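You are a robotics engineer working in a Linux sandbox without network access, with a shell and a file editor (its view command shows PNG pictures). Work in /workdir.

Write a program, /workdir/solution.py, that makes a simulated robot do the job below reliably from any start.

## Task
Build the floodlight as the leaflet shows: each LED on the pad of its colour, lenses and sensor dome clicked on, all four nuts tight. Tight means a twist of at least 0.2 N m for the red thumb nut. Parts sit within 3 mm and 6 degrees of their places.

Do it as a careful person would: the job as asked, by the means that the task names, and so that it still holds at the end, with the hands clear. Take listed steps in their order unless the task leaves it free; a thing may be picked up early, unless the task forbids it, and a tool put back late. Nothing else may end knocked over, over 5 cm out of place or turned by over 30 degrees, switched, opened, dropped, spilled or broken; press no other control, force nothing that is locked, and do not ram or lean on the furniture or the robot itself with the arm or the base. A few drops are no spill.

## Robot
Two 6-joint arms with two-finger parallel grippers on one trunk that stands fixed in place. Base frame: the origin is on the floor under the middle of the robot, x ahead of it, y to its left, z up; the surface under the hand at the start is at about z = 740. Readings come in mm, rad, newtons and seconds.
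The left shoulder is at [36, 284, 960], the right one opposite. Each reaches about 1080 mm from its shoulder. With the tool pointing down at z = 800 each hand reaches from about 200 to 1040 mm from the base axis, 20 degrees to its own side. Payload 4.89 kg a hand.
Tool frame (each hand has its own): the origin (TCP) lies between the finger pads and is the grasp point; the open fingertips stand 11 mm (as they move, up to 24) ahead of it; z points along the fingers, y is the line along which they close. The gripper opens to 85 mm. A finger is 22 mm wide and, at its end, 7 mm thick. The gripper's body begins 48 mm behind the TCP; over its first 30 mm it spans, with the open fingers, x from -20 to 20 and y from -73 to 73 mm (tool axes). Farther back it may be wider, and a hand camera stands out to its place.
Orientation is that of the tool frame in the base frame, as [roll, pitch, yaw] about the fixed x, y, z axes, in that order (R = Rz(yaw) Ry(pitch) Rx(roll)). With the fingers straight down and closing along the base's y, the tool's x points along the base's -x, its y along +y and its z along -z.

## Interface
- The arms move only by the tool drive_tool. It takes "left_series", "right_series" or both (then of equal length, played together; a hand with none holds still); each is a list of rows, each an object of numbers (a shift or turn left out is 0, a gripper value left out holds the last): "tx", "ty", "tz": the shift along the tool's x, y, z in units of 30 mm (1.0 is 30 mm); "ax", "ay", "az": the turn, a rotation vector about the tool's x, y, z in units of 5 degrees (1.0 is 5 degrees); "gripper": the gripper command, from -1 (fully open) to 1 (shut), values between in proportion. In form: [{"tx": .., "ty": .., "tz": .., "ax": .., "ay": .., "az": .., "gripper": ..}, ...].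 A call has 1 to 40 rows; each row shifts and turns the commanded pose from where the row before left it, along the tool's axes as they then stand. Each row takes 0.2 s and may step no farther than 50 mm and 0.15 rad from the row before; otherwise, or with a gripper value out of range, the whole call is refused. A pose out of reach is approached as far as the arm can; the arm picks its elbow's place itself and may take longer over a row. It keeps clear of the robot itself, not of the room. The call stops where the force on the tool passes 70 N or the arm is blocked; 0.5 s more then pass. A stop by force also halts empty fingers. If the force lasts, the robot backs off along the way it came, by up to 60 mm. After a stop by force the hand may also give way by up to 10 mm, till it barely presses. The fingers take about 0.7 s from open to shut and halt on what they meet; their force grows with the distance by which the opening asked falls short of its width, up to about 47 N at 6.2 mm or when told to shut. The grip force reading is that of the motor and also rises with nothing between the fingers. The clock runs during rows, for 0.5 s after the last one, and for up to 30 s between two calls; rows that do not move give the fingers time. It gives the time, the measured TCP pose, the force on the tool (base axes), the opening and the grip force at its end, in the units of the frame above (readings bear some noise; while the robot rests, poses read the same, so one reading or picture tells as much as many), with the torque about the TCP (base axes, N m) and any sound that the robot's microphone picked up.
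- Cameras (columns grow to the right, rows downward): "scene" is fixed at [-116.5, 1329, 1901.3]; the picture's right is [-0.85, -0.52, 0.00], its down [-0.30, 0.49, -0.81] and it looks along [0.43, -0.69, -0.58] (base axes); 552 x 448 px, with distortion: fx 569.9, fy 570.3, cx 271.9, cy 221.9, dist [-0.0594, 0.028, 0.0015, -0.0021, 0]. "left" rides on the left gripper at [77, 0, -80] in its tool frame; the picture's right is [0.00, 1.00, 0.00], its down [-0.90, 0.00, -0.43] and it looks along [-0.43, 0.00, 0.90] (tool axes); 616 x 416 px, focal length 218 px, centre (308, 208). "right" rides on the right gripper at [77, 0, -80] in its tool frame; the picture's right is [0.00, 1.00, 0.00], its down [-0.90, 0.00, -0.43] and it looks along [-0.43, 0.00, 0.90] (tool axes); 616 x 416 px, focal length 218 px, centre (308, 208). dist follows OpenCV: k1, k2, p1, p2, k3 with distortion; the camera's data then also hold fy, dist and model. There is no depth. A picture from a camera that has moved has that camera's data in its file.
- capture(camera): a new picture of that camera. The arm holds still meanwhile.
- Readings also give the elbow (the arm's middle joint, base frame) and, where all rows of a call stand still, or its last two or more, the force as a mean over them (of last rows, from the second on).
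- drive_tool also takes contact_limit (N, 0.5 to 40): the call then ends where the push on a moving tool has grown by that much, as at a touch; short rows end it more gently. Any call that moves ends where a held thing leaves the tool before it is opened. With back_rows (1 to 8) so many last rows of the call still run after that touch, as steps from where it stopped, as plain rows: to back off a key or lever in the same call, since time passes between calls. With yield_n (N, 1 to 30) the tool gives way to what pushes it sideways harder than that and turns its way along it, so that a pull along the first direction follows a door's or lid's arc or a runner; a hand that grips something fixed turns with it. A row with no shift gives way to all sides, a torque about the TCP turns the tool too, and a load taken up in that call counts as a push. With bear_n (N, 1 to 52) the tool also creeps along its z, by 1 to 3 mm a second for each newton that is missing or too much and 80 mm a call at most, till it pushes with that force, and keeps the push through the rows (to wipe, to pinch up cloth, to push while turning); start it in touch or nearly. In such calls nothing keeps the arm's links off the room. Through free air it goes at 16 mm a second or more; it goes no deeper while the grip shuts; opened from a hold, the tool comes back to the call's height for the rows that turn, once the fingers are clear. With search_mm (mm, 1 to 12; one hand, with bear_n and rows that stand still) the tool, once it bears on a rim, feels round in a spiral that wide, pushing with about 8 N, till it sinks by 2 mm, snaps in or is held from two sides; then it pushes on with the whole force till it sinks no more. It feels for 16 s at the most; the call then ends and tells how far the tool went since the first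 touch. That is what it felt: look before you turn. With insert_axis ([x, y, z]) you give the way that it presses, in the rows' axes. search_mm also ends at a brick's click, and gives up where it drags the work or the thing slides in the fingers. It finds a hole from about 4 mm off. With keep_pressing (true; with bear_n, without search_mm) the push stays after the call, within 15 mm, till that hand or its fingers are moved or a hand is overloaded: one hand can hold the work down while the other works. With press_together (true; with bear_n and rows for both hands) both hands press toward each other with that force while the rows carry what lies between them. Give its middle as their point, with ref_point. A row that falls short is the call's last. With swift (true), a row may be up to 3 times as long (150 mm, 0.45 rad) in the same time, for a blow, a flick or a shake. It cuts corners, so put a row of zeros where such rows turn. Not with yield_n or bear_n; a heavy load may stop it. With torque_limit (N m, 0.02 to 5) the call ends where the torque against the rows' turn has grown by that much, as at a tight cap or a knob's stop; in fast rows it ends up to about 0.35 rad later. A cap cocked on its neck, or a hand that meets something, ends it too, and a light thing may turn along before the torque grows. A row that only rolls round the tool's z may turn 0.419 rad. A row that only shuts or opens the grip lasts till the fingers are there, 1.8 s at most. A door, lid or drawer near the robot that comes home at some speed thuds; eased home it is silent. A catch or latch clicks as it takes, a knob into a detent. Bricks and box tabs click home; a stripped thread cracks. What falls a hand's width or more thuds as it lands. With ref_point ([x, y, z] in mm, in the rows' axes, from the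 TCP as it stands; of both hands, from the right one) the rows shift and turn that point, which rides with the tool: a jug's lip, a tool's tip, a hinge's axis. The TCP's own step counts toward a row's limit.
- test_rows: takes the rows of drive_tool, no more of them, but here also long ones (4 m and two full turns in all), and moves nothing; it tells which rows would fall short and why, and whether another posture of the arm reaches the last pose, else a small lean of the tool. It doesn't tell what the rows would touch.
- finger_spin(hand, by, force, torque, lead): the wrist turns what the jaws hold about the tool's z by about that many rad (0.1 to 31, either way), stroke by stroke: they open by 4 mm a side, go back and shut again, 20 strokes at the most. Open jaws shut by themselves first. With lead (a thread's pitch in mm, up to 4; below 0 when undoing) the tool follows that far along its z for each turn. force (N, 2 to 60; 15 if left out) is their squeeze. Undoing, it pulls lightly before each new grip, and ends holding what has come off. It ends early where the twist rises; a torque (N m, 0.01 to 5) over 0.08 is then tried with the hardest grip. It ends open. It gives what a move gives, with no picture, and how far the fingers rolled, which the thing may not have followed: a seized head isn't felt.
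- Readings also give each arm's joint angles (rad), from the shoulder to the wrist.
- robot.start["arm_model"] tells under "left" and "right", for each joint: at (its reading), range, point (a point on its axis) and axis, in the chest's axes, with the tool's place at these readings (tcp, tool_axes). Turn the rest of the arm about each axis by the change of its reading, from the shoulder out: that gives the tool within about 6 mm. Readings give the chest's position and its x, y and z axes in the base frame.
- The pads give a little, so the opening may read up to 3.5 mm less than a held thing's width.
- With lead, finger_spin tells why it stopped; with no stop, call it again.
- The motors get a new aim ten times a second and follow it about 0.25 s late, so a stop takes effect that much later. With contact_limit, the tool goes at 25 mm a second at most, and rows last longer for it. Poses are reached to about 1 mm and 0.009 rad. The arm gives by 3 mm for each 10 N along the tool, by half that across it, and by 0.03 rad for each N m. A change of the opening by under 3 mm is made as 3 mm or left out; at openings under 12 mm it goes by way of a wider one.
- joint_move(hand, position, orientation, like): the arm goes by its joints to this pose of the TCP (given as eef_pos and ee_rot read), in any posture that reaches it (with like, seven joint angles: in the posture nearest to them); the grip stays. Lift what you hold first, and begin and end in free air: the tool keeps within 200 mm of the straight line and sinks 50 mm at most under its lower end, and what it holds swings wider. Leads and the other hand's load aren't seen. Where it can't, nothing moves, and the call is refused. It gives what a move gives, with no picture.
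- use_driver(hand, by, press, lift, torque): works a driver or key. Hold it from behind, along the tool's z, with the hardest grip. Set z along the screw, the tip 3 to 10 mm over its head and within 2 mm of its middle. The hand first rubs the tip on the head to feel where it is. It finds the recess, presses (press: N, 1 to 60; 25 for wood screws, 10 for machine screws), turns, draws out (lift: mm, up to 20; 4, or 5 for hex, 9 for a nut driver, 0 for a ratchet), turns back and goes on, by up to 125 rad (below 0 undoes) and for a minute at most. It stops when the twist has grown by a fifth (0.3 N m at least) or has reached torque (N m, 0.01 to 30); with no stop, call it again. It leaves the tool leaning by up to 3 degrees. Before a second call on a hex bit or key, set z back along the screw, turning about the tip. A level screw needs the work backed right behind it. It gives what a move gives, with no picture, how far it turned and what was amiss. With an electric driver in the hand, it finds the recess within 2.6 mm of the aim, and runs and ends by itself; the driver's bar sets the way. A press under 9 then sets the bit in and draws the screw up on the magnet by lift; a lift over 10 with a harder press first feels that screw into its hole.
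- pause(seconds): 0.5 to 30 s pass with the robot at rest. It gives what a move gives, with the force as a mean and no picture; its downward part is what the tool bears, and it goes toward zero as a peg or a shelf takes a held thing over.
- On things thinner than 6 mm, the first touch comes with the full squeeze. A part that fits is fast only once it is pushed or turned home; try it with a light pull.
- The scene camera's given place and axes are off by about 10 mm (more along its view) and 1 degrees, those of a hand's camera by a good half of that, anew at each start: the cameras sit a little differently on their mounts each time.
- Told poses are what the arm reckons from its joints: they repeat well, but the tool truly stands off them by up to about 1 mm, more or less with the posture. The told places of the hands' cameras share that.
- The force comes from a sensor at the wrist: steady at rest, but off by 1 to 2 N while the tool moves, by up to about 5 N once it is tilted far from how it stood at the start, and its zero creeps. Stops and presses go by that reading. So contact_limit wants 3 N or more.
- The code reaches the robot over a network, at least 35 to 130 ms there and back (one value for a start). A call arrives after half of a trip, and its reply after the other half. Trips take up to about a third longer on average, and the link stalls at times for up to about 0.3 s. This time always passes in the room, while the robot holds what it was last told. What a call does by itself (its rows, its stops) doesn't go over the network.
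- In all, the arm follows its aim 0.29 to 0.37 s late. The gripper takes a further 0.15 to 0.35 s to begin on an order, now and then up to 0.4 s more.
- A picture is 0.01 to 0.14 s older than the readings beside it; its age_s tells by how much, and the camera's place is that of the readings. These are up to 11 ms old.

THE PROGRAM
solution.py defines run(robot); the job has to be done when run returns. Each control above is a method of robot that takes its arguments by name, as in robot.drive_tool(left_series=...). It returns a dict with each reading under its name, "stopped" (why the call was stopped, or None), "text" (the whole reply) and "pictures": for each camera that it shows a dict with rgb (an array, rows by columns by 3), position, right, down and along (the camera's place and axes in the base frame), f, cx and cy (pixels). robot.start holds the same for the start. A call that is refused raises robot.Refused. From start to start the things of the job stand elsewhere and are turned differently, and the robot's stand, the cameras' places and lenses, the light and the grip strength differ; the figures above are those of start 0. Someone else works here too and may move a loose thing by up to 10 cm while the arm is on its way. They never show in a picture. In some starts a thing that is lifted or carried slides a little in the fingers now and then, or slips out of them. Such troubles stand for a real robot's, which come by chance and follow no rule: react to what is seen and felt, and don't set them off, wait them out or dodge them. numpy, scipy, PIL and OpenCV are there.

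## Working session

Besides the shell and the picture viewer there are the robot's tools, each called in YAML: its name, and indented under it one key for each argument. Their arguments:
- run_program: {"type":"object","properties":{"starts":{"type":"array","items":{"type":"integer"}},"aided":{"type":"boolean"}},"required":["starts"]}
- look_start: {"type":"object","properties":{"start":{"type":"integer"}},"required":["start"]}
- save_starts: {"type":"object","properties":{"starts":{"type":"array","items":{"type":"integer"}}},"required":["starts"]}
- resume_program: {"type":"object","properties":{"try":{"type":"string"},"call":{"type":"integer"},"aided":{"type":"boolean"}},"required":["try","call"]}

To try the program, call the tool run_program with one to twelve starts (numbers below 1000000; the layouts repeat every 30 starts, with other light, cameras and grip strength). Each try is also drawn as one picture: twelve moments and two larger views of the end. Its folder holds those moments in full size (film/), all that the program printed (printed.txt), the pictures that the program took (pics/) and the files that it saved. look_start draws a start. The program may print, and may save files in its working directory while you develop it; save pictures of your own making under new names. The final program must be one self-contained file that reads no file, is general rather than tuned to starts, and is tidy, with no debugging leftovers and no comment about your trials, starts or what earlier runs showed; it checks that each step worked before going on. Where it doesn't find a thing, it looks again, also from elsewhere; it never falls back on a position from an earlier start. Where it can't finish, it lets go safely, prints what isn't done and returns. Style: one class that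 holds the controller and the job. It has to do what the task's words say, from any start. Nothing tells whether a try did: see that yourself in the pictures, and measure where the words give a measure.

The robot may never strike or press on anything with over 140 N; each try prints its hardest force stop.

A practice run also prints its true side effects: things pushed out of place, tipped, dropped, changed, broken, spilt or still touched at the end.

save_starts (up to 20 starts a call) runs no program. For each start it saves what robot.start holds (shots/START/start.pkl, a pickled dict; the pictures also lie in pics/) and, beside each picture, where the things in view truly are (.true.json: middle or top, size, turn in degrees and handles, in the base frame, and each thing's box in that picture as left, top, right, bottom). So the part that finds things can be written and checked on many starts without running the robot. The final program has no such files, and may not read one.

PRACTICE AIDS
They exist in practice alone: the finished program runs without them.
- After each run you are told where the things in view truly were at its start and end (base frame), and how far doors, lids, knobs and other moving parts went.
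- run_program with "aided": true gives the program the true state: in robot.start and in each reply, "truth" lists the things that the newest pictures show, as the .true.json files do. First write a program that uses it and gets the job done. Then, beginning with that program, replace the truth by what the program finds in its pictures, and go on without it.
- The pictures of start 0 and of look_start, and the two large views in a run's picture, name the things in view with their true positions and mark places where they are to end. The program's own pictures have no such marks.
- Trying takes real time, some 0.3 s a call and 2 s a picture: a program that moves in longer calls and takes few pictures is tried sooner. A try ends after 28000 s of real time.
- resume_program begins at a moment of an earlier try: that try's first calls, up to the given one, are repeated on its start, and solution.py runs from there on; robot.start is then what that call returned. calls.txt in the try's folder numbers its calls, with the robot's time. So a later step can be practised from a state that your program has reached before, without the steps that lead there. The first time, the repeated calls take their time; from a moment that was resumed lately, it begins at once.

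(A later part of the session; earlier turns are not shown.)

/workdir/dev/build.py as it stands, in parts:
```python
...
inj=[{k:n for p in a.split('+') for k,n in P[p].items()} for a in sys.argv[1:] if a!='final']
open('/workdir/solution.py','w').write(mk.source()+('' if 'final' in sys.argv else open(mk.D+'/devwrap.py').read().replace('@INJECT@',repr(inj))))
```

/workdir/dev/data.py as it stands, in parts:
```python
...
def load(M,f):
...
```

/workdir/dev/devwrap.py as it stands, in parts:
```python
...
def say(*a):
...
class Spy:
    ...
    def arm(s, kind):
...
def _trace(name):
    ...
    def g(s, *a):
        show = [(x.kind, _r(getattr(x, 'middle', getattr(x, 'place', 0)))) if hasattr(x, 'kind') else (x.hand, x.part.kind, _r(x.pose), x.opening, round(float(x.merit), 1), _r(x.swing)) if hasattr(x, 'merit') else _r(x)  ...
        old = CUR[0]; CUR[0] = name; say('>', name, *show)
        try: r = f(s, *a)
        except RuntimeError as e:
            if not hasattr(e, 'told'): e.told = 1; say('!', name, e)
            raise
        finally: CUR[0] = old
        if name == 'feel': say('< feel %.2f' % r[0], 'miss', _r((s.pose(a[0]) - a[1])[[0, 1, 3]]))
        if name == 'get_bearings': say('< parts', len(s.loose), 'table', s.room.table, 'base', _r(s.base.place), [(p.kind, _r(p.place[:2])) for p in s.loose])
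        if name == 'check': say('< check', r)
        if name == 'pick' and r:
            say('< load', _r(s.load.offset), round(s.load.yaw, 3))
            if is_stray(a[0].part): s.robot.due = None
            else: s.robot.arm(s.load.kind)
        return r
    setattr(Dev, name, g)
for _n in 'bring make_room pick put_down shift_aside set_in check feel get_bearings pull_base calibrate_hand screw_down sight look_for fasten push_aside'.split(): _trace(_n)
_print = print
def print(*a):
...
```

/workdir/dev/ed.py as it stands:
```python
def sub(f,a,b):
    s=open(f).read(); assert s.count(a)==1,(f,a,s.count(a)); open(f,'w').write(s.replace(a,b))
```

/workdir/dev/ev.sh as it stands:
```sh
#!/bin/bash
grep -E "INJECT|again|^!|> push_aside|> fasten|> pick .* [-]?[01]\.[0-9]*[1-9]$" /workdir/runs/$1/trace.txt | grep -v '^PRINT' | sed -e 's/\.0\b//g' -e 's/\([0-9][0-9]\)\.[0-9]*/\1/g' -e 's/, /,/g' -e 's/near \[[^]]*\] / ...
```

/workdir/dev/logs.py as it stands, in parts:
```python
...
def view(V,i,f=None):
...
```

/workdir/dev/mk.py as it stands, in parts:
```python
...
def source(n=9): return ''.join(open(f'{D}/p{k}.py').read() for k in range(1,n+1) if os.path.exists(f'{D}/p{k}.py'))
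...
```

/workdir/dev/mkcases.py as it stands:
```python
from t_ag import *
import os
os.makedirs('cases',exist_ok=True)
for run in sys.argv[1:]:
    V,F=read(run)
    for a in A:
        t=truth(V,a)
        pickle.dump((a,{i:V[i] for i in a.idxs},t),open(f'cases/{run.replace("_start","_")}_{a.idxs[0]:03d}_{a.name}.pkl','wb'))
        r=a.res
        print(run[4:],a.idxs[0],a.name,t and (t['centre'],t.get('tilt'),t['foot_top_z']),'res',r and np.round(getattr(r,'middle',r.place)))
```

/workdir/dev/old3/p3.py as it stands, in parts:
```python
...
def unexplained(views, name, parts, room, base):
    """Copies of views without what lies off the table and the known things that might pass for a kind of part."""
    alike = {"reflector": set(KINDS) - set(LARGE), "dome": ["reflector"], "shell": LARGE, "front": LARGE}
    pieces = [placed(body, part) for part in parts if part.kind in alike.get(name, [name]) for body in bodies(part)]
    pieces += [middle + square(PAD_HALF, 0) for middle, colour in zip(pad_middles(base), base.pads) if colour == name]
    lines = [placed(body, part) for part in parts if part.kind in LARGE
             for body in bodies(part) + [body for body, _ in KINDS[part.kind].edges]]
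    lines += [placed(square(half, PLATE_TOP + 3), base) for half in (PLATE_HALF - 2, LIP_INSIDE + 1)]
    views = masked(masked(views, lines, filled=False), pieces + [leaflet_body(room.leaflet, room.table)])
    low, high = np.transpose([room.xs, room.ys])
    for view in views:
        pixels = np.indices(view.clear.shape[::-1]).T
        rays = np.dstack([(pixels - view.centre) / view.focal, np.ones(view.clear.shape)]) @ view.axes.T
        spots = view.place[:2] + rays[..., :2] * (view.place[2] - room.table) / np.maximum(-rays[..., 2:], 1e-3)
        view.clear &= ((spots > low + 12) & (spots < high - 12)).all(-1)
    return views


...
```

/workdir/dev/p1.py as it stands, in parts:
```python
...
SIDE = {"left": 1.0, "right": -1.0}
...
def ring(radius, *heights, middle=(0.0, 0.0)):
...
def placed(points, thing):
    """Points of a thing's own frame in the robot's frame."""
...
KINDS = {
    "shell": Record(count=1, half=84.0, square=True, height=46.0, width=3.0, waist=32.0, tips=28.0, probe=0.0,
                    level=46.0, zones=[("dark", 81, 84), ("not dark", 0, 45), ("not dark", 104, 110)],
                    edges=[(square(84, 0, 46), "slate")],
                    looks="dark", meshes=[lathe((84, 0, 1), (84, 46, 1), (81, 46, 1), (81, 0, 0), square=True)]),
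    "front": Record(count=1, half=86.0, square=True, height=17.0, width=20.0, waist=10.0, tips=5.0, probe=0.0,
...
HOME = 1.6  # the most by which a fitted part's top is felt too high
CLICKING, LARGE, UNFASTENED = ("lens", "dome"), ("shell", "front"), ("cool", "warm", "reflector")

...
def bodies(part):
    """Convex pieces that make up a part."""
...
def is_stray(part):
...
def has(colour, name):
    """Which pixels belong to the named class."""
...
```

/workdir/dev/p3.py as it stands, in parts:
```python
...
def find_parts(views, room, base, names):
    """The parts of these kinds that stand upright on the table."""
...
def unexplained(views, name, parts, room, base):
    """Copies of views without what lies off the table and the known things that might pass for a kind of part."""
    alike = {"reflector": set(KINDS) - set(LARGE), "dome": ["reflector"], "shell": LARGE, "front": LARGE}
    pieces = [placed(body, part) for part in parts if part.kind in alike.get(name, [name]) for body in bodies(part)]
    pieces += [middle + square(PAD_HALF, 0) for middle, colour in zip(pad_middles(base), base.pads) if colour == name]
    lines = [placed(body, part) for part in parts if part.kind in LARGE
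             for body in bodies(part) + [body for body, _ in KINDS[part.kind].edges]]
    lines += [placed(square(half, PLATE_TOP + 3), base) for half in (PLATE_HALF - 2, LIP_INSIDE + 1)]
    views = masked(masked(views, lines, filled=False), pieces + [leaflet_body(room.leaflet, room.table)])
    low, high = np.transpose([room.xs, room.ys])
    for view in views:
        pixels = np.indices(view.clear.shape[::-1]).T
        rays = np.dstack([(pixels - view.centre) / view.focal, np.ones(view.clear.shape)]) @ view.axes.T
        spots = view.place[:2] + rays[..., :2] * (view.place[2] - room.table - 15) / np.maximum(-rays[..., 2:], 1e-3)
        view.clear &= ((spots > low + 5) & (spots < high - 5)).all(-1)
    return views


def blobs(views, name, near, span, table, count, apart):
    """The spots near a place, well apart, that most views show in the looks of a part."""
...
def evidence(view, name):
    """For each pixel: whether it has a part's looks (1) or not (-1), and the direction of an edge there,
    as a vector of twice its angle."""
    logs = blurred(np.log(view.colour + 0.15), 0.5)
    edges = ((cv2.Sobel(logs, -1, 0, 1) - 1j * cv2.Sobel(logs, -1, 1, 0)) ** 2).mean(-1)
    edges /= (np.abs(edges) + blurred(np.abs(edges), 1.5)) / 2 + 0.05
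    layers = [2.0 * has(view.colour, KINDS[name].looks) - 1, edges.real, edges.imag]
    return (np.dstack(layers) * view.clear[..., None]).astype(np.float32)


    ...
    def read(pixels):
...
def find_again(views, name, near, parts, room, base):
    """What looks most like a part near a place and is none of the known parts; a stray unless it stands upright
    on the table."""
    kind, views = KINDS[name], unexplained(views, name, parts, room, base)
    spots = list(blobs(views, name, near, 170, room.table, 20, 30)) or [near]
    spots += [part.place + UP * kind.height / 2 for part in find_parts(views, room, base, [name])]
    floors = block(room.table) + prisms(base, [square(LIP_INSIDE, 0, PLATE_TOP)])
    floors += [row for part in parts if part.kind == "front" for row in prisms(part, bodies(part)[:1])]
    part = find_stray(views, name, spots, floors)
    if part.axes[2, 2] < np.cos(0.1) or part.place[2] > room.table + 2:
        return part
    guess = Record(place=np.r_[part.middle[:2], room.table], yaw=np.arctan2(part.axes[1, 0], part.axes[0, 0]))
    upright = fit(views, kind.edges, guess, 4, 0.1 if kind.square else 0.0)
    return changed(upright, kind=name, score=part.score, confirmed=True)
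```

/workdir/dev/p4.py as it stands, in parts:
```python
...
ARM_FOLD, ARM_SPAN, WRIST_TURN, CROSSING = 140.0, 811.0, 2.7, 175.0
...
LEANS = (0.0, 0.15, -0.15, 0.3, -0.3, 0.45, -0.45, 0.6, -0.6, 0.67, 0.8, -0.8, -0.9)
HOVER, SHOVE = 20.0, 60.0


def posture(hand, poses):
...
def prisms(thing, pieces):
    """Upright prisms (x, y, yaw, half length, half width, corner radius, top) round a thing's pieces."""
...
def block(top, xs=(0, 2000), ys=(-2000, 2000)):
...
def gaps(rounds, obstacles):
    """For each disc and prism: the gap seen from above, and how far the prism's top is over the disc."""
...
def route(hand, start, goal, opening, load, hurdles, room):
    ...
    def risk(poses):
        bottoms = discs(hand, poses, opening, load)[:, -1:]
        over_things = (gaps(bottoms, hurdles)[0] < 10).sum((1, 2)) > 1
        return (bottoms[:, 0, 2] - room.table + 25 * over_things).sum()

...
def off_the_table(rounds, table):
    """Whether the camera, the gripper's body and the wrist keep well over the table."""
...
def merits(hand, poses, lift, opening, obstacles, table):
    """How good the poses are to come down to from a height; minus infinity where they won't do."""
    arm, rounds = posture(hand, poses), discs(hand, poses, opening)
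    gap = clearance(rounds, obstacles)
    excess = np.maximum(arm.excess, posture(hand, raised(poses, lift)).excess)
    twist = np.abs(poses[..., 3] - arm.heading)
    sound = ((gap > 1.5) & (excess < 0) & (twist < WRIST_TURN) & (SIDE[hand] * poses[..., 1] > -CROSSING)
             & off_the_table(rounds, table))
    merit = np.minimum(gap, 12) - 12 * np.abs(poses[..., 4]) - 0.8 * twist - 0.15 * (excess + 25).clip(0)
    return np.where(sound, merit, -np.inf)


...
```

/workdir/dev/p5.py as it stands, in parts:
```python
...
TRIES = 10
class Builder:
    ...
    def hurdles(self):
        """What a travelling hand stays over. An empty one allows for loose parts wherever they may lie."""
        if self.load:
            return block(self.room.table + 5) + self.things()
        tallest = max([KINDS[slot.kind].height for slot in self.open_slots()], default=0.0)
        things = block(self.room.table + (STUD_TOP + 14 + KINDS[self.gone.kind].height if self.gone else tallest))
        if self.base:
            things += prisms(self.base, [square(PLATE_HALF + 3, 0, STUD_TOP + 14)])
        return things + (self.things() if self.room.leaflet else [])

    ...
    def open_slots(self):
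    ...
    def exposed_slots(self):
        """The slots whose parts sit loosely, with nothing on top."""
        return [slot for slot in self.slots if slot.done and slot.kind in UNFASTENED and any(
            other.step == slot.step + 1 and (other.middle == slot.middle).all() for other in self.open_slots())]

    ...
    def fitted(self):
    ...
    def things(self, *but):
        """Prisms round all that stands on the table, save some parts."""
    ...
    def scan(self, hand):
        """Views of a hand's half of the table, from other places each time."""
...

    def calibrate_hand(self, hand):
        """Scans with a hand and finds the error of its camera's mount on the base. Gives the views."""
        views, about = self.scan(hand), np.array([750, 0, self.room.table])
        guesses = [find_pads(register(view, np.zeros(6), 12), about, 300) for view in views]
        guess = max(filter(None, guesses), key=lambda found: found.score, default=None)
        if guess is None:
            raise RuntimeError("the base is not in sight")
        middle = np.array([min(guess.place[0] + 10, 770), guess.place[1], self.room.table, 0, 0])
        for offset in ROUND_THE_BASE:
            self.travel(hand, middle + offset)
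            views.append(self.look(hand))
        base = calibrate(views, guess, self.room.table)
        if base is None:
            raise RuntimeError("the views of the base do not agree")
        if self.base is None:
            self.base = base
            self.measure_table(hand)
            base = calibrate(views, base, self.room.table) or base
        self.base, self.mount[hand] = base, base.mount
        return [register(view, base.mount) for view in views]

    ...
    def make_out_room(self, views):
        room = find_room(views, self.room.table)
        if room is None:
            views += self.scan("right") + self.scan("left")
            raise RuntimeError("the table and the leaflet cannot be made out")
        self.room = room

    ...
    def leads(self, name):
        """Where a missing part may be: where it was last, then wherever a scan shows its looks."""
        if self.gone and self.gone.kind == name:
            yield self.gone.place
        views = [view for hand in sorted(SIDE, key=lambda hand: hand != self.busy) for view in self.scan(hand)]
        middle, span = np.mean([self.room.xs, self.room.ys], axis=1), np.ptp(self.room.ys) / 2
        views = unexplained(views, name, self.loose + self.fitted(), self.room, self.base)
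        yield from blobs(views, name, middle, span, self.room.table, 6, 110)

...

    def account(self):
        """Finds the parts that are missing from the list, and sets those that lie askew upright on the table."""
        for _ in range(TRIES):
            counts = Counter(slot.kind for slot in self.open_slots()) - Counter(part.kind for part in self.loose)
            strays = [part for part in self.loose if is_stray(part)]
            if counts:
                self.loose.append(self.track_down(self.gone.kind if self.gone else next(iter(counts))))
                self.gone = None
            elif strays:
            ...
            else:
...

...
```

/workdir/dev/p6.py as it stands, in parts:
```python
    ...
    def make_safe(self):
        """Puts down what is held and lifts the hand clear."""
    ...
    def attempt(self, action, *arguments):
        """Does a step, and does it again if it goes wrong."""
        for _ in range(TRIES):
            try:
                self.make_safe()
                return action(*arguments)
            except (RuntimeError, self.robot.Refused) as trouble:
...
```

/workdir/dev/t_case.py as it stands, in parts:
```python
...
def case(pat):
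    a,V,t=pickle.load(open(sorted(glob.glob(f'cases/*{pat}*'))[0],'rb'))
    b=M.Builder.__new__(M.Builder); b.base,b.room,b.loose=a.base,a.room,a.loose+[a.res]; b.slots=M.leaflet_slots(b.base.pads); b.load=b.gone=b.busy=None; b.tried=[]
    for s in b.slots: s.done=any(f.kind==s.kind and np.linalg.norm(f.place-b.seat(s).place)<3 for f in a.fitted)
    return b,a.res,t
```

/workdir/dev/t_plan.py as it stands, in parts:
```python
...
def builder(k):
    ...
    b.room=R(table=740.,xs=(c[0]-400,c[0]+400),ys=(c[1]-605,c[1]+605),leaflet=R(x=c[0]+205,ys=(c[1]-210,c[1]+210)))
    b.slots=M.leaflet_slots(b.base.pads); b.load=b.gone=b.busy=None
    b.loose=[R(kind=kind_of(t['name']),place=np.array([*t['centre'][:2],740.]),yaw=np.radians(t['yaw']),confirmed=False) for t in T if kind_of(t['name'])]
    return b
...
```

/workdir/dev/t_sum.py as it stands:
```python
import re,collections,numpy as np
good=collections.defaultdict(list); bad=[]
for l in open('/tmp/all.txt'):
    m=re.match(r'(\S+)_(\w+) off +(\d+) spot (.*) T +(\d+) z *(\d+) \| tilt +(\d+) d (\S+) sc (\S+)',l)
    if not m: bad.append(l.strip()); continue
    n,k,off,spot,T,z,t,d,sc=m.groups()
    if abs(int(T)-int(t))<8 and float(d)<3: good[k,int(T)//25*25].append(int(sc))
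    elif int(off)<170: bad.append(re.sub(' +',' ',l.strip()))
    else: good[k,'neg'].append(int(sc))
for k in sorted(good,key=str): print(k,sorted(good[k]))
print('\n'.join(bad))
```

```bash
cd /workdir/dev && export OMP_NUM_THREADS=1 OPENBLAS_NUM_THREADS=1; python t_sum.py | tail -12 | cut -c1-150; python mkcases.py 025_start{117,118,119,120,121,122,124} > /tmp/mk.txt; cd cases; ls 025_119_* | tail -n +9 | xargs rm; cd ..; ./ev.sh 025_start124 120 | grep -v INJECT | tail -n 24 | head -15; cd ../runs; grep -n -m1 -B12 "did not get to its goal" 025_start124/trace.txt | grep -v "view " | cut -c1-140; cd ../dev; python t_st.py 025_119_052 025_119_074; python t_show.py 40 025_119_074!
```

```text
023_109_046_reflector off 4 spot (17, 5) T 61 z 18 | tilt 61 d 56.7 sc 25 6s
023_110_256_reflector off 8 spot (18, 1) T 61 z 18 | tilt 61 d 66.7 sc 20 7s
022_100_117_lens off 150 spot (33, 18) T 42 z 48 | tilt 144 d 101.4 sc 1 6s
023_103_052_lens | tilt   0 at [691. 244. 746.] sc 40 5s
023_103_069_lens | tilt   0 at [983. -75. 746.] sc 0 5s
023_103_074_lens | tilt   0 at [691. 244. 746.] sc 39 5s
023_103_079_lens | tilt   0 at [691. 244. 746.] sc 41 5s
023_103_113_lens off 141 spot (11, 0) T 180 z 9 | tilt 0 d 1.5 sc 26 5s
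023_103_160_lens off 138 spot (14, 0) T 180 z 9 | tilt 0 d 2.9 sc 21 6s
023_104_045_lens off 7 spot (9, 0) T 29 z 18 | tilt 152 d 2.6 sc 22 5s
023_104_062_lens off 72 spot (14, 0) T 29 z 18 | tilt 152 d 2.2 sc 18 5s
023_104_092_lens off 63 spot (22, 1) T 0 z 9 | tilt 173 d 5.2 sc 10 5s
! set_in lens slip
again 69 lens -> 540,-54,739,0,upright,48 TRUE 540,-54,745,0 6s
again 74 lens -> 540,-54,739,0,upright,57 TRUE 540,-54,745,0 6s
! set_in lens slip
again 91 lens -> 705,-46,793,72,stray,17 TRUE  5s
again 108 lens -> 705,-46,793,72,stray,16 TRUE  6s
again 113 lens -> 705,-46,793,72,stray,19 TRUE  6s
> push_aside lens,705,-46,793
again 118 reflector -> 663,-20,791,1,stray,12 TRUE 664,-20,791,0 6s
again 135 reflector -> 1107,440,757,61,stray,2 TRUE 664,-20,791,0 7s
again 140 reflector -> 991,466,850,134,stray,3 TRUE 664,-20,791,0 7s
again 145 reflector -> 794,665,739,0,upright,0 TRUE 664,-20,791,0 7s
again 150 reflector -> 1095,416,757,61,stray,2 TRUE 664,-20,791,0 7s
again 155 reflector -> 663,-20,790,1,stray,13 TRUE 664,-20,791,0 7s
again 160 reflector -> 768,653,739,0,upright,0 TRUE 664,-20,791,0 7s
892-  631 1252s r drive_ 4 {'contact_limit': 10} [702.1, -60.6, 825.6] F [-0.9, 0.7, 0.6] w 50.0   
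893-  632 1254s r drive_ 5  [702.0, -60.6, 848.7] F [-1.1, 0.9, 0.4] w 50.0   
894-  633 1258s r drive_ 14  [701.8, -60.5, 849.6] F [1.4, -1.8, 0.2] w 50.0   
895-< load [-6.84, 0.28, -24.71] 0.0
896-> put_down right . .
897-  634 1261s r drive_ 14  [514.9, 141.8, 779.0] F [1.0, -1.6, -0.3] w 50.0   
898-> feel right [515.28, 141.84, 763.99, 1.57, -0.81] 8
899-  635 1262s r drive_ 2 {'contact_limit': 4} [515.2, 141.5, 772.7] F [1.5, -1.3, -0.3] w 50.0   
900-  636 1265s r drive_ 9 {'contact_limit': 4} [515.1, 141.7, 764.2] F [1.2, -1.1, 0.9] w 50.0 stopped in row 9 (right hand): the force on 
901-< feel 0.21 miss [-0.18, -0.14, 0.0]
902-  637 1266s r drive_ 1  [515.1, 141.7, 764.2] F [1.0, -1.1, -0.3] w 58.3   
903-  638 1268s r drive_ 11  [515.4, 141.7, 837.0] F [1.2, -1.1, -0.7] w 58.3   
904:! put_down the right arm did not get to its goal: None
025_119_052_cool off  30 spot (58, 0) T 180 z  6 | tilt 180 d 1.4 sc 2 2s
025_119_074_cool off  30 spot (58, 0) T 180 z  6 | tilt 180 d 1.5 sc 2 2s
```

View /workdir/dev/m.png

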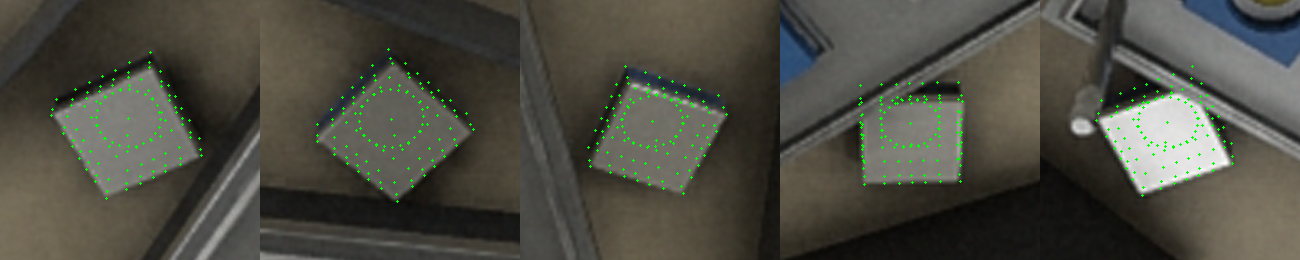

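```bash
cd /workdir/dev && export OMP_NUM_THREADS=1 OPENBLAS_NUM_THREADS=1; python - <<'E'
from ed import sub
sub('p3.py','''    layers = [2.0 * has(view.colour, KINDS[name].looks) - 1, edges.real, edges.imag]
''','''    shaded = has(view.colour, "dark") & (name in ("cool", "warm"))
    layers = [np.where(has(view.colour, KINDS[name].looks), 1, shaded - 0.99), edges.real, edges.imag]
''')
sub('p3.py','''    """For each pixel: whether it has a part's looks (1) or not (-1), and the direction of an edge there,
    as a vector of twice its angle."""''','''    """For each pixel: whether it has a part's looks (1), has not (-1) or is too dark to tell, and the direction
    of an edge there, as a vector of twice its angle."""''')
sub('p3.py','''    spots = list(blobs(views, name, near, 170, room.table, 20, 30)) or [near]
''','''    spots = [*blobs(views, name, near, 170, room.table, 20, 30), near, *near + ring(50, 0)[::8]]
''')
sub('p4.py','''HOVER, SHOVE = 20.0, 60.0
''','''HOVER, SHOVE = 20.0, 60.0
WANDER = 100.0  # how far someone else may have moved a loose part
''')
sub('p4.py','''        over_things = (gaps(bottoms, hurdles)[0] < 10).sum((1, 2)) > 1
''','''        over_things = (gaps(bottoms, [prism for prism in hurdles if prism[5] < WANDER])[0] < 10).sum((1, 2)) > 1
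''')
sub('p4.py','''    sound = ((gap > 1.5) & (excess < 0) & (twist < WRIST_TURN) & (SIDE[hand] * poses[..., 1] > -CROSSING)
             & off_the_table(rounds, table))''','''    across = np.maximum(-SIDE[hand] * poses[..., 1], -SIDE[hand] * arm.joints[..., 0, 1])
    sound = (gap > 1.5) & (excess < 0) & (twist < WRIST_TURN) & (across < CROSSING) & off_the_table(rounds, table)''')
sub('p5.py','''        """What a travelling hand stays over. An empty one allows for loose parts wherever they may lie."""
        if self.load:
            return block(self.room.table + 5) + self.things()
''','''        """What a travelling hand stays over, allowing for loose parts wherever they may lie by now."""
        if self.load:
            return block(self.room.table + 5) + self.things() + [
                np.add(row, [0, 0, 0, 0, 0, WANDER, -5]) for part in self.loose for row in prisms(part, bodies(part))]
''')
sub('p5.py','''        views = [view for hand in sorted(SIDE, key=lambda hand: hand != self.busy) for view in self.scan(hand)]
        middle, span = np.mean([self.room.xs, self.room.ys], axis=1), np.ptp(self.room.ys) / 2
        views = unexplained(views, name, self.loose + self.fitted(), self.room, self.base)
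''','''        views = unexplained(self.scan_all(), name, self.loose + self.fitted(), self.room, self.base)
        middle, span = np.mean([self.room.xs, self.room.ys], axis=1), np.ptp(self.room.ys) / 2
''')
sub('p5.py','''    def calibrate_hand(self, hand):''','''    def scan_all(self):
        return [view for hand in sorted(SIDE, key=lambda hand: hand != self.busy) for view in self.scan(hand)]

    def calibrate_hand(self, hand):''')
sub('p5.py','''views += self.scan("right") + self.scan("left")''','''views += self.scan_all()''')
sub('p5.py','''    def account(self):''','''    def take_stock(self):
        """Strikes those parts off the list that are not where it says."""
        seen = find_parts(self.scan_all(), self.room, self.base, KINDS)
        self.loose = [part for part in self.loose if is_stray(part) or any(
            other.kind == part.kind and np.linalg.norm(other.place - part.place) < 10 for other in seen)]

    def account(self):''')
sub('p6.py','''        """Does a step, and does it again if it goes wrong."""
        for _ in range(TRIES):
            try:
                self.make_safe()
''','''        """Does a step, and does it again if it goes wrong; every other time after a new look at the table."""
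        for failures in range(TRIES):
            try:
                self.make_safe()
                if self.loose and failures in range(2, TRIES, 2):
                    self.take_stock()
''')
sub('t_plan.py','b.load=b.gone=b.busy=None\n','b.load=b.gone=b.busy=None; b.tried=[]\n')
sub('devwrap.py',"        if name == 'check': say","        if name == 'take_stock': say('! stock missing', dict(Counter(x.kind for x in s.open_slots()) - Counter(p.kind for p in s.loose)))\n        if name == 'check': say")
sub('devwrap.py',"'bring make_room","'take_stock bring make_room")
E
python t_st.py _cool _warm | awk '{$2="";$4="";print}' | cut -c1-100; python t_plan.py 0 3 | cut -c1-480
```

```text
021_90_040_cool  83  (0, 16) T 0 z 6 | tilt 0 d 0.7 sc 74 7s
021_90_045_cool  1  (0, 0) T 0 z 6 | tilt 0 d 0.9 sc 73 7s
021_91_066_cool  32  (0, 0) T 0 z 6 | tilt 0 d 0.9 sc 72 8s
022_101_065_cool  44  (0, 0) T 0 z 6 | tilt 0 d 0.7 sc 72 7s
022_101_074_cool  70  (0, 17) T 0 z 6 | tilt 0 d 0.3 sc 62 7s
022_101_079_cool  0  (0, 0) T 0 z 6 | tilt 0 d 0.6 sc 69 8s
022_101_089_cool  1  (3, 11) T 6 z 38 | tilt 7 d 0.6 sc 17 6s
022_101_095_cool  1  (0, 0) T 0 z 6 | tilt 0 d 0.3 sc 71 8s
022_97_037_cool  71  (1, 17) T 0 z 6 | tilt 0 d 1.7 sc 70 7s
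022_97_042_cool  2  (1, 0) T 0 z 6 | tilt 0 d 1.5 sc 72 7s
022_98_036_cool  85  (0, 0) T 0 z 6 | tilt 0 d 0.6 sc 66 7s
022_98_041_cool  1  (0, 0) T 0 z 6 | tilt 0 d 0.5 sc 70 7s
024_113_037_cool  39  (3, 18) T 6 z 9 | tilt 0 d 1.0 sc 57 7s
024_113_043_cool  1  (0, 21) T 0 z 6 | tilt 0 d 1.0 sc 70 7s
024_113_052_cool  71  (0, 19) T 0 z 6 | tilt 0 d 0.3 sc 54 7s
024_113_057_cool  1  (0, 0) T 0 z 6 | tilt 0 d 0.3 sc 59 7s
024_114_025_cool  65  (0, 0) T 0 z 6 | tilt 0 d 0.6 sc 67 8s
024_114_030_cool  0  (0, 0) T 0 z 6 | tilt 0 d 0.7 sc 69 9s
025_119_042_cool  1  (1, 19) T 0 z 6 | tilt 0 d 1.3 sc 63 8s
025_119_052_cool  30  (54, 2) T 180 z 6 | tilt 180 d 1.3 sc 16 4s
025_119_069_cool  645  (596, 6) T 180 z 6 | tilt 0 d 690.5 sc 0 4s
025_119_074_cool  30  (54, 2) T 180 z 6 | tilt 180 d 1.4 sc 18 5s
025_119_091_cool  642  (593, 6) T 180 z 6 | tilt 0 d 690.6 sc 0 4s
025_119_096_cool  559  (522, 18) T 180 z 6 | tilt 0 d 654.4 sc 0 7s
025_119_101_cool  30  (54, 2) T 180 z 6 | tilt 180 d 1.4 sc 13 4s
021_90_059_warm  50  (6, 0) T 11 z 40 | tilt 9 d 0.8 sc 44 7s
021_90_065_warm  2  (1, 0) T 0 z 6 | tilt 0 d 1.0 sc 69 7s
021_90_073_warm  81  (0, 19) T 0 z 6 | tilt 0 d 0.5 sc 61 8s
021_90_078_warm  2  (0, 20) T 0 z 6 | tilt 0 d 0.5 sc 70 8s
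021_91_027_warm  38  (1, 0) T 0 z 6 | tilt 0 d 1.0 sc 64 9s
021_91_034_warm  52  (0, 0) T 0 z 6 | tilt 0 d 1.1 sc 64 8s
021_91_042_warm  110  (12, 0) T 90 z 18 | tilt 90 d 0.2 sc 35 6s
021_91_047_warm  7  (7, 8) T 90 z 18 | tilt 90 d 0.2 sc 45 6s
021_91_053_warm  2  (0, 22) T 0 z 6 | tilt 0 d 0.6 sc 66 8s
021_92_028_warm  65  (2, 0) T 11 z 40 | tilt 12 d 0.3 sc 54 7s
021_92_033_warm  3  (2, 0) T 11 z 40 | tilt 11 d 0.6 sc 58 8s
021_92_039_warm  7  (7, 0) T 10 z 39 | tilt 8 d 1.6 sc 57 9s
021_92_045_warm  1  (0, 19) T 0 z 6 | tilt 0 d 0.9 sc 64 7s
021_92_068_warm  83  (0, 0) T 0 z 6 | tilt 0 d 0.9 sc 61 7s
021_92_073_warm  1  (0, 20) T 0 z 6 | tilt 0 d 0.7 sc 64 8s
021_92_080_warm  88  (0, 17) T 0 z 6 | tilt 0 d 0.6 sc 55 8s
021_92_085_warm  2  (0, 0) T 0 z 6 | tilt 0 d 0.6 sc 65 7s
022_100_026_warm  62  (0, 0) T 0 z 6 | tilt 0 d 0.7 sc 53 8s
022_100_031_warm  1  (0, 0) T 0 z 6 | tilt 0 d 0.9 sc 67 8s
022_101_027_warm  77  (0, 0) T 0 z 6 | tilt 0 d 0.6 sc 64 7s
022_101_032_warm  1  (0, 0) T 0 z 6 | tilt 0 d 0.6 sc 69 7s
022_101_041_warm  83  (6, 0) T 0 z 40 | tilt 3 d 1.0 sc 43 7s
022_101_046_warm  0  (5, 14) T 0 z 40 | tilt 2 d 0.9 sc 59 7s
022_101_052_warm  0  (0, 0) T 0 z 6 | tilt 0 d 0.4 sc 64 9s
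022_93_093_warm  29  (0, 0) T 0 z 6 | tilt 0 d 0.7 sc 64 9s
022_96_029_warm  60  (1, 18) T 0 z 6 | tilt 0 d 0.8 sc 70 8s
022_97_056_warm  9  (8, 0) T 8 z 38 | tilt 11 d 1.7 sc 26 9s
022_97_062_warm  1  (0, 0) T 0 z 6 | tilt 0 d 0.8 sc 65 8s
023_103_342_warm  2  (0, 18) T 0 z 6 | tilt 0 d 0.5 sc 45 7s
024_106_045_warm  44  (0, 26) T 0 z 6 | tilt 0 d 0.2 sc 59 9s
024_111_027_warm  34  (0, 22) T 0 z 6 | tilt 0 d 0.7 sc 64 8s
024_113_077_warm  64  (0, 0) T 0 z 6 | tilt 0 d 0.2 sc 69 9s
024_113_082_warm  0  (0, 0) T 0 z 6 | tilt 0 d 0.2 sc 61 9s
025_117_043_warm  6  (9, 0) T 7 z 38 | tilt 8 d 1.3 sc 22 7s
025_117_049_warm  0  (0, 0) T 0 z 6 | tilt 0 d 0.6 sc 65 8s
025_118_030_warm  38  (6, 0) T 0 z 40 | tilt 3 d 1.2 sc 58 7s
025_118_036_warm  27  (0, 21) T 0 z 6 | tilt 0 d 0.6 sc 69 7s
0 [700.  15.] 1s coo:m12 n11 h81/102 e30 war:m12 n13 h60/102 e30 coo:m12 n13 h51/60 e30 war:m11 n21 h60/102 e30 ref:m12 n11 h52/74 e17 ref:m12 n21 h30/77 e17 ref:m12 n19 h51/52 e17 ref:m12 n21 h56/102 e17 len:m12 n14 h65/102 e13 len:m12 n20 h36/85 e13 len:m12 n19 h45/85 e13 len:m12 n23 h52/92 e13 she:m12 n13 h102/102 e72 fro:m12 n18 h102/102 e26 nut:m12 n17 h15/102 e22 nut:m12 n25 h50/102 e22
3 [820.  15.] 3s coo:m12 n13 h70/102 e30 war:m12 n13 h52/60 e30 coo:m11 n18 h56/102 e30 war:m11 n16 h60/102 e30 ref:m12 n9 h62/80 e17 ref:m12 n15 h52/77 e17 ref:SHIFT 0.15/10 0.9s ref:SHIFT 0.30/5 0.4s len:m12 n15 h58/102 e13 len:m9 n17 h43/102 e13 len:m6 n12 h85/102 e13 she:m12 n13 h102/102 e72 fro:m11 n14 h102/102 e26 nut:m12 n11 h64/102 e22 nut:SHIFT 0.00/12 0.9s nut:m12 n18 h21/102 e22
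```

```bash
cd /workdir/dev && cat > odd.py <<'E'
"""only the unusual events of runs"""
import sys,re,glob,numpy as np,ast
for d in sorted(x for a in sys.argv[1:] for x in glob.glob(f'/workdir/runs/{a}*')):
    L=open(d+'/trace.txt').read().split('\n'); out=[]; inj=sum('INJECT' in l for l in L); sl=sum(l.startswith('!') and 'slipped' in l for l in L)
    for l in L:
        if l.startswith('!') and 'slipped' not in l and 'missing {}' not in l: out.append(re.sub(r'the | part| fingers','',l[2:])[:48])
        elif l.startswith('> push_aside') or l.startswith('> make_room'): out.append(l[2:12])
        elif 'again' in l and '->' in l and not l.startswith('PRINT'):
            m=re.match(r"\s+again (\d+) (\w+) near (\[.*?\]) -> \((\[.*?\]), 'tilt (\d+)', '(\w+)', (-?\d+)\) TRUE (\[.*\])",l)
            if not m: continue
            near,p,T=(ast.literal_eval(m[k]) for k in (3,4,8)); sc=int(m[7])
            ok=any(np.hypot(*np.subtract(t[0],p)[:2])<4 and abs(t[1]-int(m[5]))<12 for t in T)
            if sc>=8 and (T and not ok or sc<=17): out.append(f'{m[1]}:{m[2][:4]} t{m[5]} z{p[2]-740:.0f} s{sc}'+('' if ok or not T else ' WRONG'))
    o=[]
    for x in out:
        if o and o[-1][0]==x: o[-1][1]+=1
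        else: o.append([x,1])
    print(d[-12:],f'inj {inj} real {sl-inj}:','; '.join(x+(f' x{n}' if n>1 else '') for x,n in o)[:900])
E
python odd.py 025_start11[78] 025_start12[012]
```

```text
025_start117 inj 9 real 1: 171:fron t10 z98 s9 WRONG; 176:fron t1 z102 s13; 186:fron t12 z72 s8 WRONG
025_start118 inj 14 real 3: 99:refl t32 z54 s11; 116:refl t132 z30 s10 WRONG; 121:refl t128 z30 s10 WRONG; 126:refl t31 z55 s13; 136:refl t31 z54 s15; 141:refl t31 z54 s11; 151:refl t130 z30 s10 WRONG; 156:refl t127 z30 s9 WRONG
025_start120 inj 9 real 0: 
025_start121 inj 11 real 1: pick nut is caught on something
025_start122 inj 9 real 0: pick reflector is not where it was; make_room ; push_aside; 144:refl t2 z51 s11; 171:refl t1 z51 s11; 181:refl t2 z51 s13; 186:refl t1 z51 s11
```

```bash
cd /workdir/dev && export OMP_NUM_THREADS=1 OPENBLAS_NUM_THREADS=1; grep -E "again (1[5-9][0-9]|20.) front|INJECT front|pick \('[a-z]*', 'front" ../runs/025_start117/trace.txt | sed -e 's/\.[0-9]*//g' -e "s/[][()',]//g" | cut -c1-110; grep -E "again 1[3-9]. (lens|refl)|make_room" ../runs/025_start122/trace.txt | sed -e 's/\.[0-9]*//g' -e "s/[][()',]//g" | cut -c1-110 | head -6;  python t_st.py 025_117_171 025_117_176 025_118_116 025_124_113; python t_show.py 130 025_117_176 ; cp m.png m2.png; python t_show.py 60 025_118_116 025_124_113; python -c "
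import cv2,numpy as np
cv2.imwrite('m.png',np.vstack([cv2.imread('m2.png'),cv2.imread('m.png')]))"
```

```text
> pick right front 745 -265 769 -0 0 34 12 0
   INJECT front
   again 166 front near 674 -68 745 -> 670 -58 812 tilt 11 stray 6 TRUE 651 -38 841 0 7s
   again 171 front near 628 32 825 -> 654 -41 838 tilt 10 stray 9 TRUE 651 -38 841 0 8s
   again 176 front near 655 -41 829 -> 651 -37 841 tilt 1 stray 13 TRUE 651 -38 841 0 7s
   again 181 front near 638 -172 745 -> 654 -101 826 tilt 52 stray 4 TRUE 651 -38 841 0 7s
   again 186 front near 564 -58 825 -> 663 -30 812 tilt 12 stray 8 TRUE 651 -38 841 0 8s
   again 191 front near 665 -31 804 -> 667 -60 780 tilt 3 stray 5 TRUE 651 -38 841 0 7s
   again 196 front near 782 -46 745 -> 700 -36 808 tilt 39 stray 5 TRUE 651 -38 841 0 7s
   again 201 front near 748 -152 745 -> 681 -73 782 tilt 3 stray 5 TRUE 651 -38 841 0 7s
> pick left front 651 -37 862 -0 0 34 12 0
   again 207 front near 640 255 743 -> 640 255 739 tilt 0 upright 51 TRUE 641 255 748 0 9s
> pick left front 640 255 769 0 0 34 12 0
   again 139 lens near 662 50 838 -> 639 23 794 tilt 90 stray 24 TRUE  6s
> make_room lens 639 23 794 
   again 144 reflector near 664 50 774 -> 665 51 790 tilt 2 stray 11 TRUE 665 51 791 0 6s
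   again 161 reflector near 1016 614 753 -> 1126 443 739 tilt 0 upright 0 TRUE 665 51 791 0 6s
   again 166 reflector near 906 612 753 -> 1111 452 755 tilt 180 stray 1 TRUE 665 51 791 0 6s
   again 171 reflector near 668 52 809 -> 664 51 791 tilt 1 stray 11 TRUE 665 51 791 0 6s
025_117_171_front off  74 spot (30, 26) T   0 z101 | tilt   9 d 4.7 sc 9 8s
025_117_176_front off   6 spot (12, 20) T   0 z101 | tilt   1 d 0.2 sc 14 8s
025_118_116_reflector off 677 spot (565, 16) T  32 z 54 | tilt 133 d 667.3 sc 9 7s
025_124_113_lens | tilt  72 at [706. -46. 794.] sc 19 5s
```

View /workdir/dev/m.png

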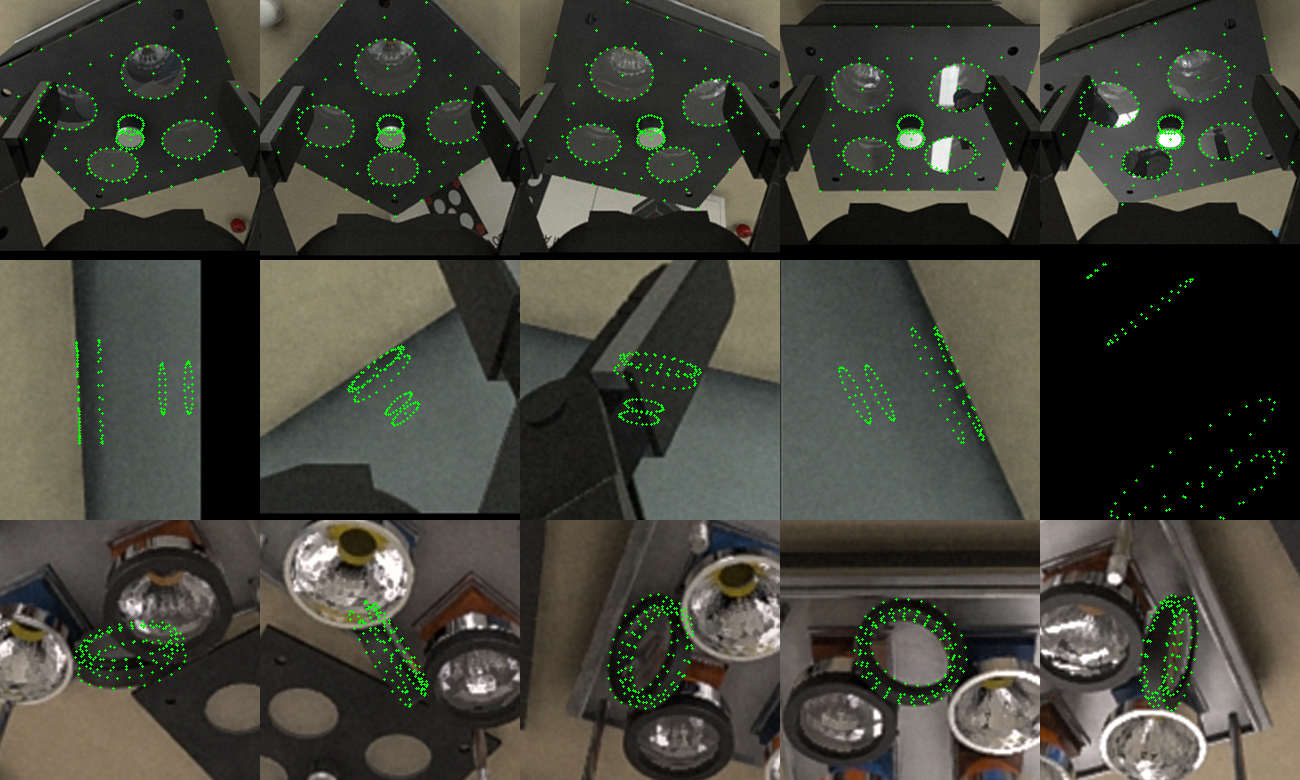

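```bash
cd /workdir/dev && export OMP_NUM_THREADS=1 OPENBLAS_NUM_THREADS=1; python - <<'E'
from ed import sub
sub('p3.py','''        spots = view.place[:2] + rays[..., :2] * (view.place[2] - room.table - 15) / np.maximum(-rays[..., 2:], 1e-3)
        view.clear &= ((spots > low + 5) & (spots < high - 5)).all(-1)''','''        spots = view.place[:2] + rays[..., :2] * (view.place[2] - room.table) / np.maximum(-rays[..., 2:], 1e-3)
        view.clear &= ((spots > low + margin) & (spots < high - margin)).all(-1)''')
sub('p3.py','''    low, high = np.transpose([room.xs, room.ys])
''','''    (low, high), margin = np.transpose([room.xs, room.ys]), -15 if name in ("nut", *LEDS) else 12
''')
sub('p3.py','''(name in ("cool", "warm"))''','''(name in LEDS)''')
sub('p1.py','''CLICKING, LARGE, UNFASTENED = ("lens", "dome"), ("shell", "front"), ("cool", "warm", "reflector")''','''LEDS, CLICKING, LARGE = ("cool", "warm"), ("lens", "dome"), ("shell", "front")''')
sub('p5.py','''slot.kind in UNFASTENED and any(''','''slot.kind in (*LEDS, "reflector") and any(''')
sub('p3.py','''    pieces = [placed(body, part) for part in parts if part.kind in alike.get(name, [name]) for body in bodies(part)]
''','''    pieces = [placed(body, part) for part in parts if part.kind in alike.get(name, [name]) for body in bodies(part)]
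''')
sub('p3.py','''{"reflector": set(KINDS) - set(LARGE), "dome"''','''{"reflector": ["reflector", "lens", "nut", "dome"], "dome"''')
E
grep -n UNFASTENED p?.py; python t_sum.py | grep "^('refl"; timeout 570 python t_st.py 025*_reflector 024*_reflector 022*_reflector > /tmp/all.txt; python t_sum.py | cut -c1-170
```

```text
('reflector', 'neg') [0, 0, 0, 0, 1, 1, 1, 1, 2, 2, 3, 3, 4, 4, 4, 4, 4, 5, 5, 5, 5, 6]
('reflector', 0) [30, 30, 31, 36, 38, 39, 42, 42, 45, 45, 45, 46, 46, 46, 47, 47, 49, 49, 50, 52]
('reflector', 175) [23, 26]
('reflector', 25) [9, 10, 11, 11, 11, 12, 12, 14, 18, 20]
('reflector', 50) [16, 16, 16, 18, 20, 20, 20, 20, 21, 21, 21, 23, 23, 24, 24, 27, 30]
('reflector', 'neg') [0, 0, 0, 0, 0, 0, 0, 0, 0, 0, 0, 0, 0, 0, 0, 2, 4, 5, 10, 11, 11, 12, 12, 13, 15]
('reflector', 0) [26, 27, 28, 29, 31, 36, 38, 39, 42, 42, 45, 46, 46, 46, 47, 49, 49, 49, 49, 50, 50, 52]
('reflector', 25) [21, 23, 25, 26, 26, 26, 27, 27, 28, 28, 29, 29, 31, 32]
('reflector', 50) [17, 20, 20, 21, 21, 23, 24, 24, 27, 30]
025_122_186_reflector off 1 spot (5, 0) T 0 z 51 | tilt 6 d 3.0 sc 28 7s
```

```bash
cd /workdir/dev && export OMP_NUM_THREADS=1 OPENBLAS_NUM_THREADS=1; python - <<'E'
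import re,pickle,numpy as np
for l in open('/tmp/all.txt'):
    m=re.match(r'(\S+) off +(\d+) .* d (\S+) sc (\S+)',l)
    if m and float(m[3])>3 and int(m[4])>7:
        r=pickle.load(open('/tmp/res_'+m[1]+'.pkl','rb')); a=pickle.load(open('cases/'+m[1]+'.pkl','rb'))[0]
        print(m[1],m[2],m[3],m[4],(r.middle-a.base.place).round(),np.degrees(np.arccos(r.axes[2,2])).round())
E
```

```text
022_93_106_reflector 274 326.5 15 [ 33. -32.  48.] 56.0
022_93_111_reflector 257 328.6 12 [ 35. -32.  48.] 61.0
022_93_128_reflector 257 269.2 13 [-40.  38.  48.] 61.0
022_93_133_reflector 253 328.1 10 [ 35. -31.  48.] 55.0
022_93_143_reflector 230 256.1 12 [-37. -39.  48.] 61.0
022_93_148_reflector 234 332.5 11 [ 40. -36.  46.] 180.0
022_93_153_reflector 280 329.0 11 [ 36. -33.  48.] 60.0
```

```bash
cd /workdir/dev && export OMP_NUM_THREADS=1 OPENBLAS_NUM_THREADS=1; python - <<'E'
from ed import sub
sub('p3.py','''for part in parts if part.kind in LARGE
''','''for part in parts if part.kind in LARGE + LEDS * (name == "reflector")
''')
E
timeout 570 python t_st.py 022_93_1*_reflector 024_116*_reflector 025_118_[01][0-49]*_reflector 025_122_1[47]*_reflector > /tmp/all.txt; python t_sum.py | cut -c1-170
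```

```text
('reflector', 'neg') [0, 0, 0, 0, 0, 2, 3, 3, 3, 3, 3, 4, 5, 5, 6]
('reflector', 0) [19, 20, 39, 45, 49]
('reflector', 25) [15, 15, 16, 16, 17, 17, 17, 17, 18, 19, 20, 20, 21]
('reflector', 50) [16, 20, 21, 30]
```

```bash
cd /workdir/dev && python build.py a b; python - <<'E'
import ast,builtins,mk
src=mk.source(); t=ast.parse(src)
defs={n.id for n in ast.walk(t) if isinstance(n,ast.Name) and isinstance(n.ctx,ast.Store)}|{n.name for n in ast.walk(t) if isinstance(n,(ast.FunctionDef,ast.ClassDef,ast.ExceptHandler))}|{a.arg for a in ast.walk(t) if isinstance(a,ast.arg)}|{(a.asname or a.name) for a in ast.walk(t) if isinstance(a,ast.alias)}
used={n.id for n in ast.walk(t) if isinstance(n,ast.Name) and isinstance(n.ctx,ast.Load)}; attrs={n.attr for n in ast.walk(t) if isinstance(n,ast.Attribute)}
print('undefined',used-defs-set(dir(builtins)),'unused',defs-used-attrs,'long',[i+1 for i,l in enumerate(src.split('\n')) if len(l)>120])
E
```

```text
undefined set() unused {'__init__', '_', 'THREAD_TOP'} long []
```

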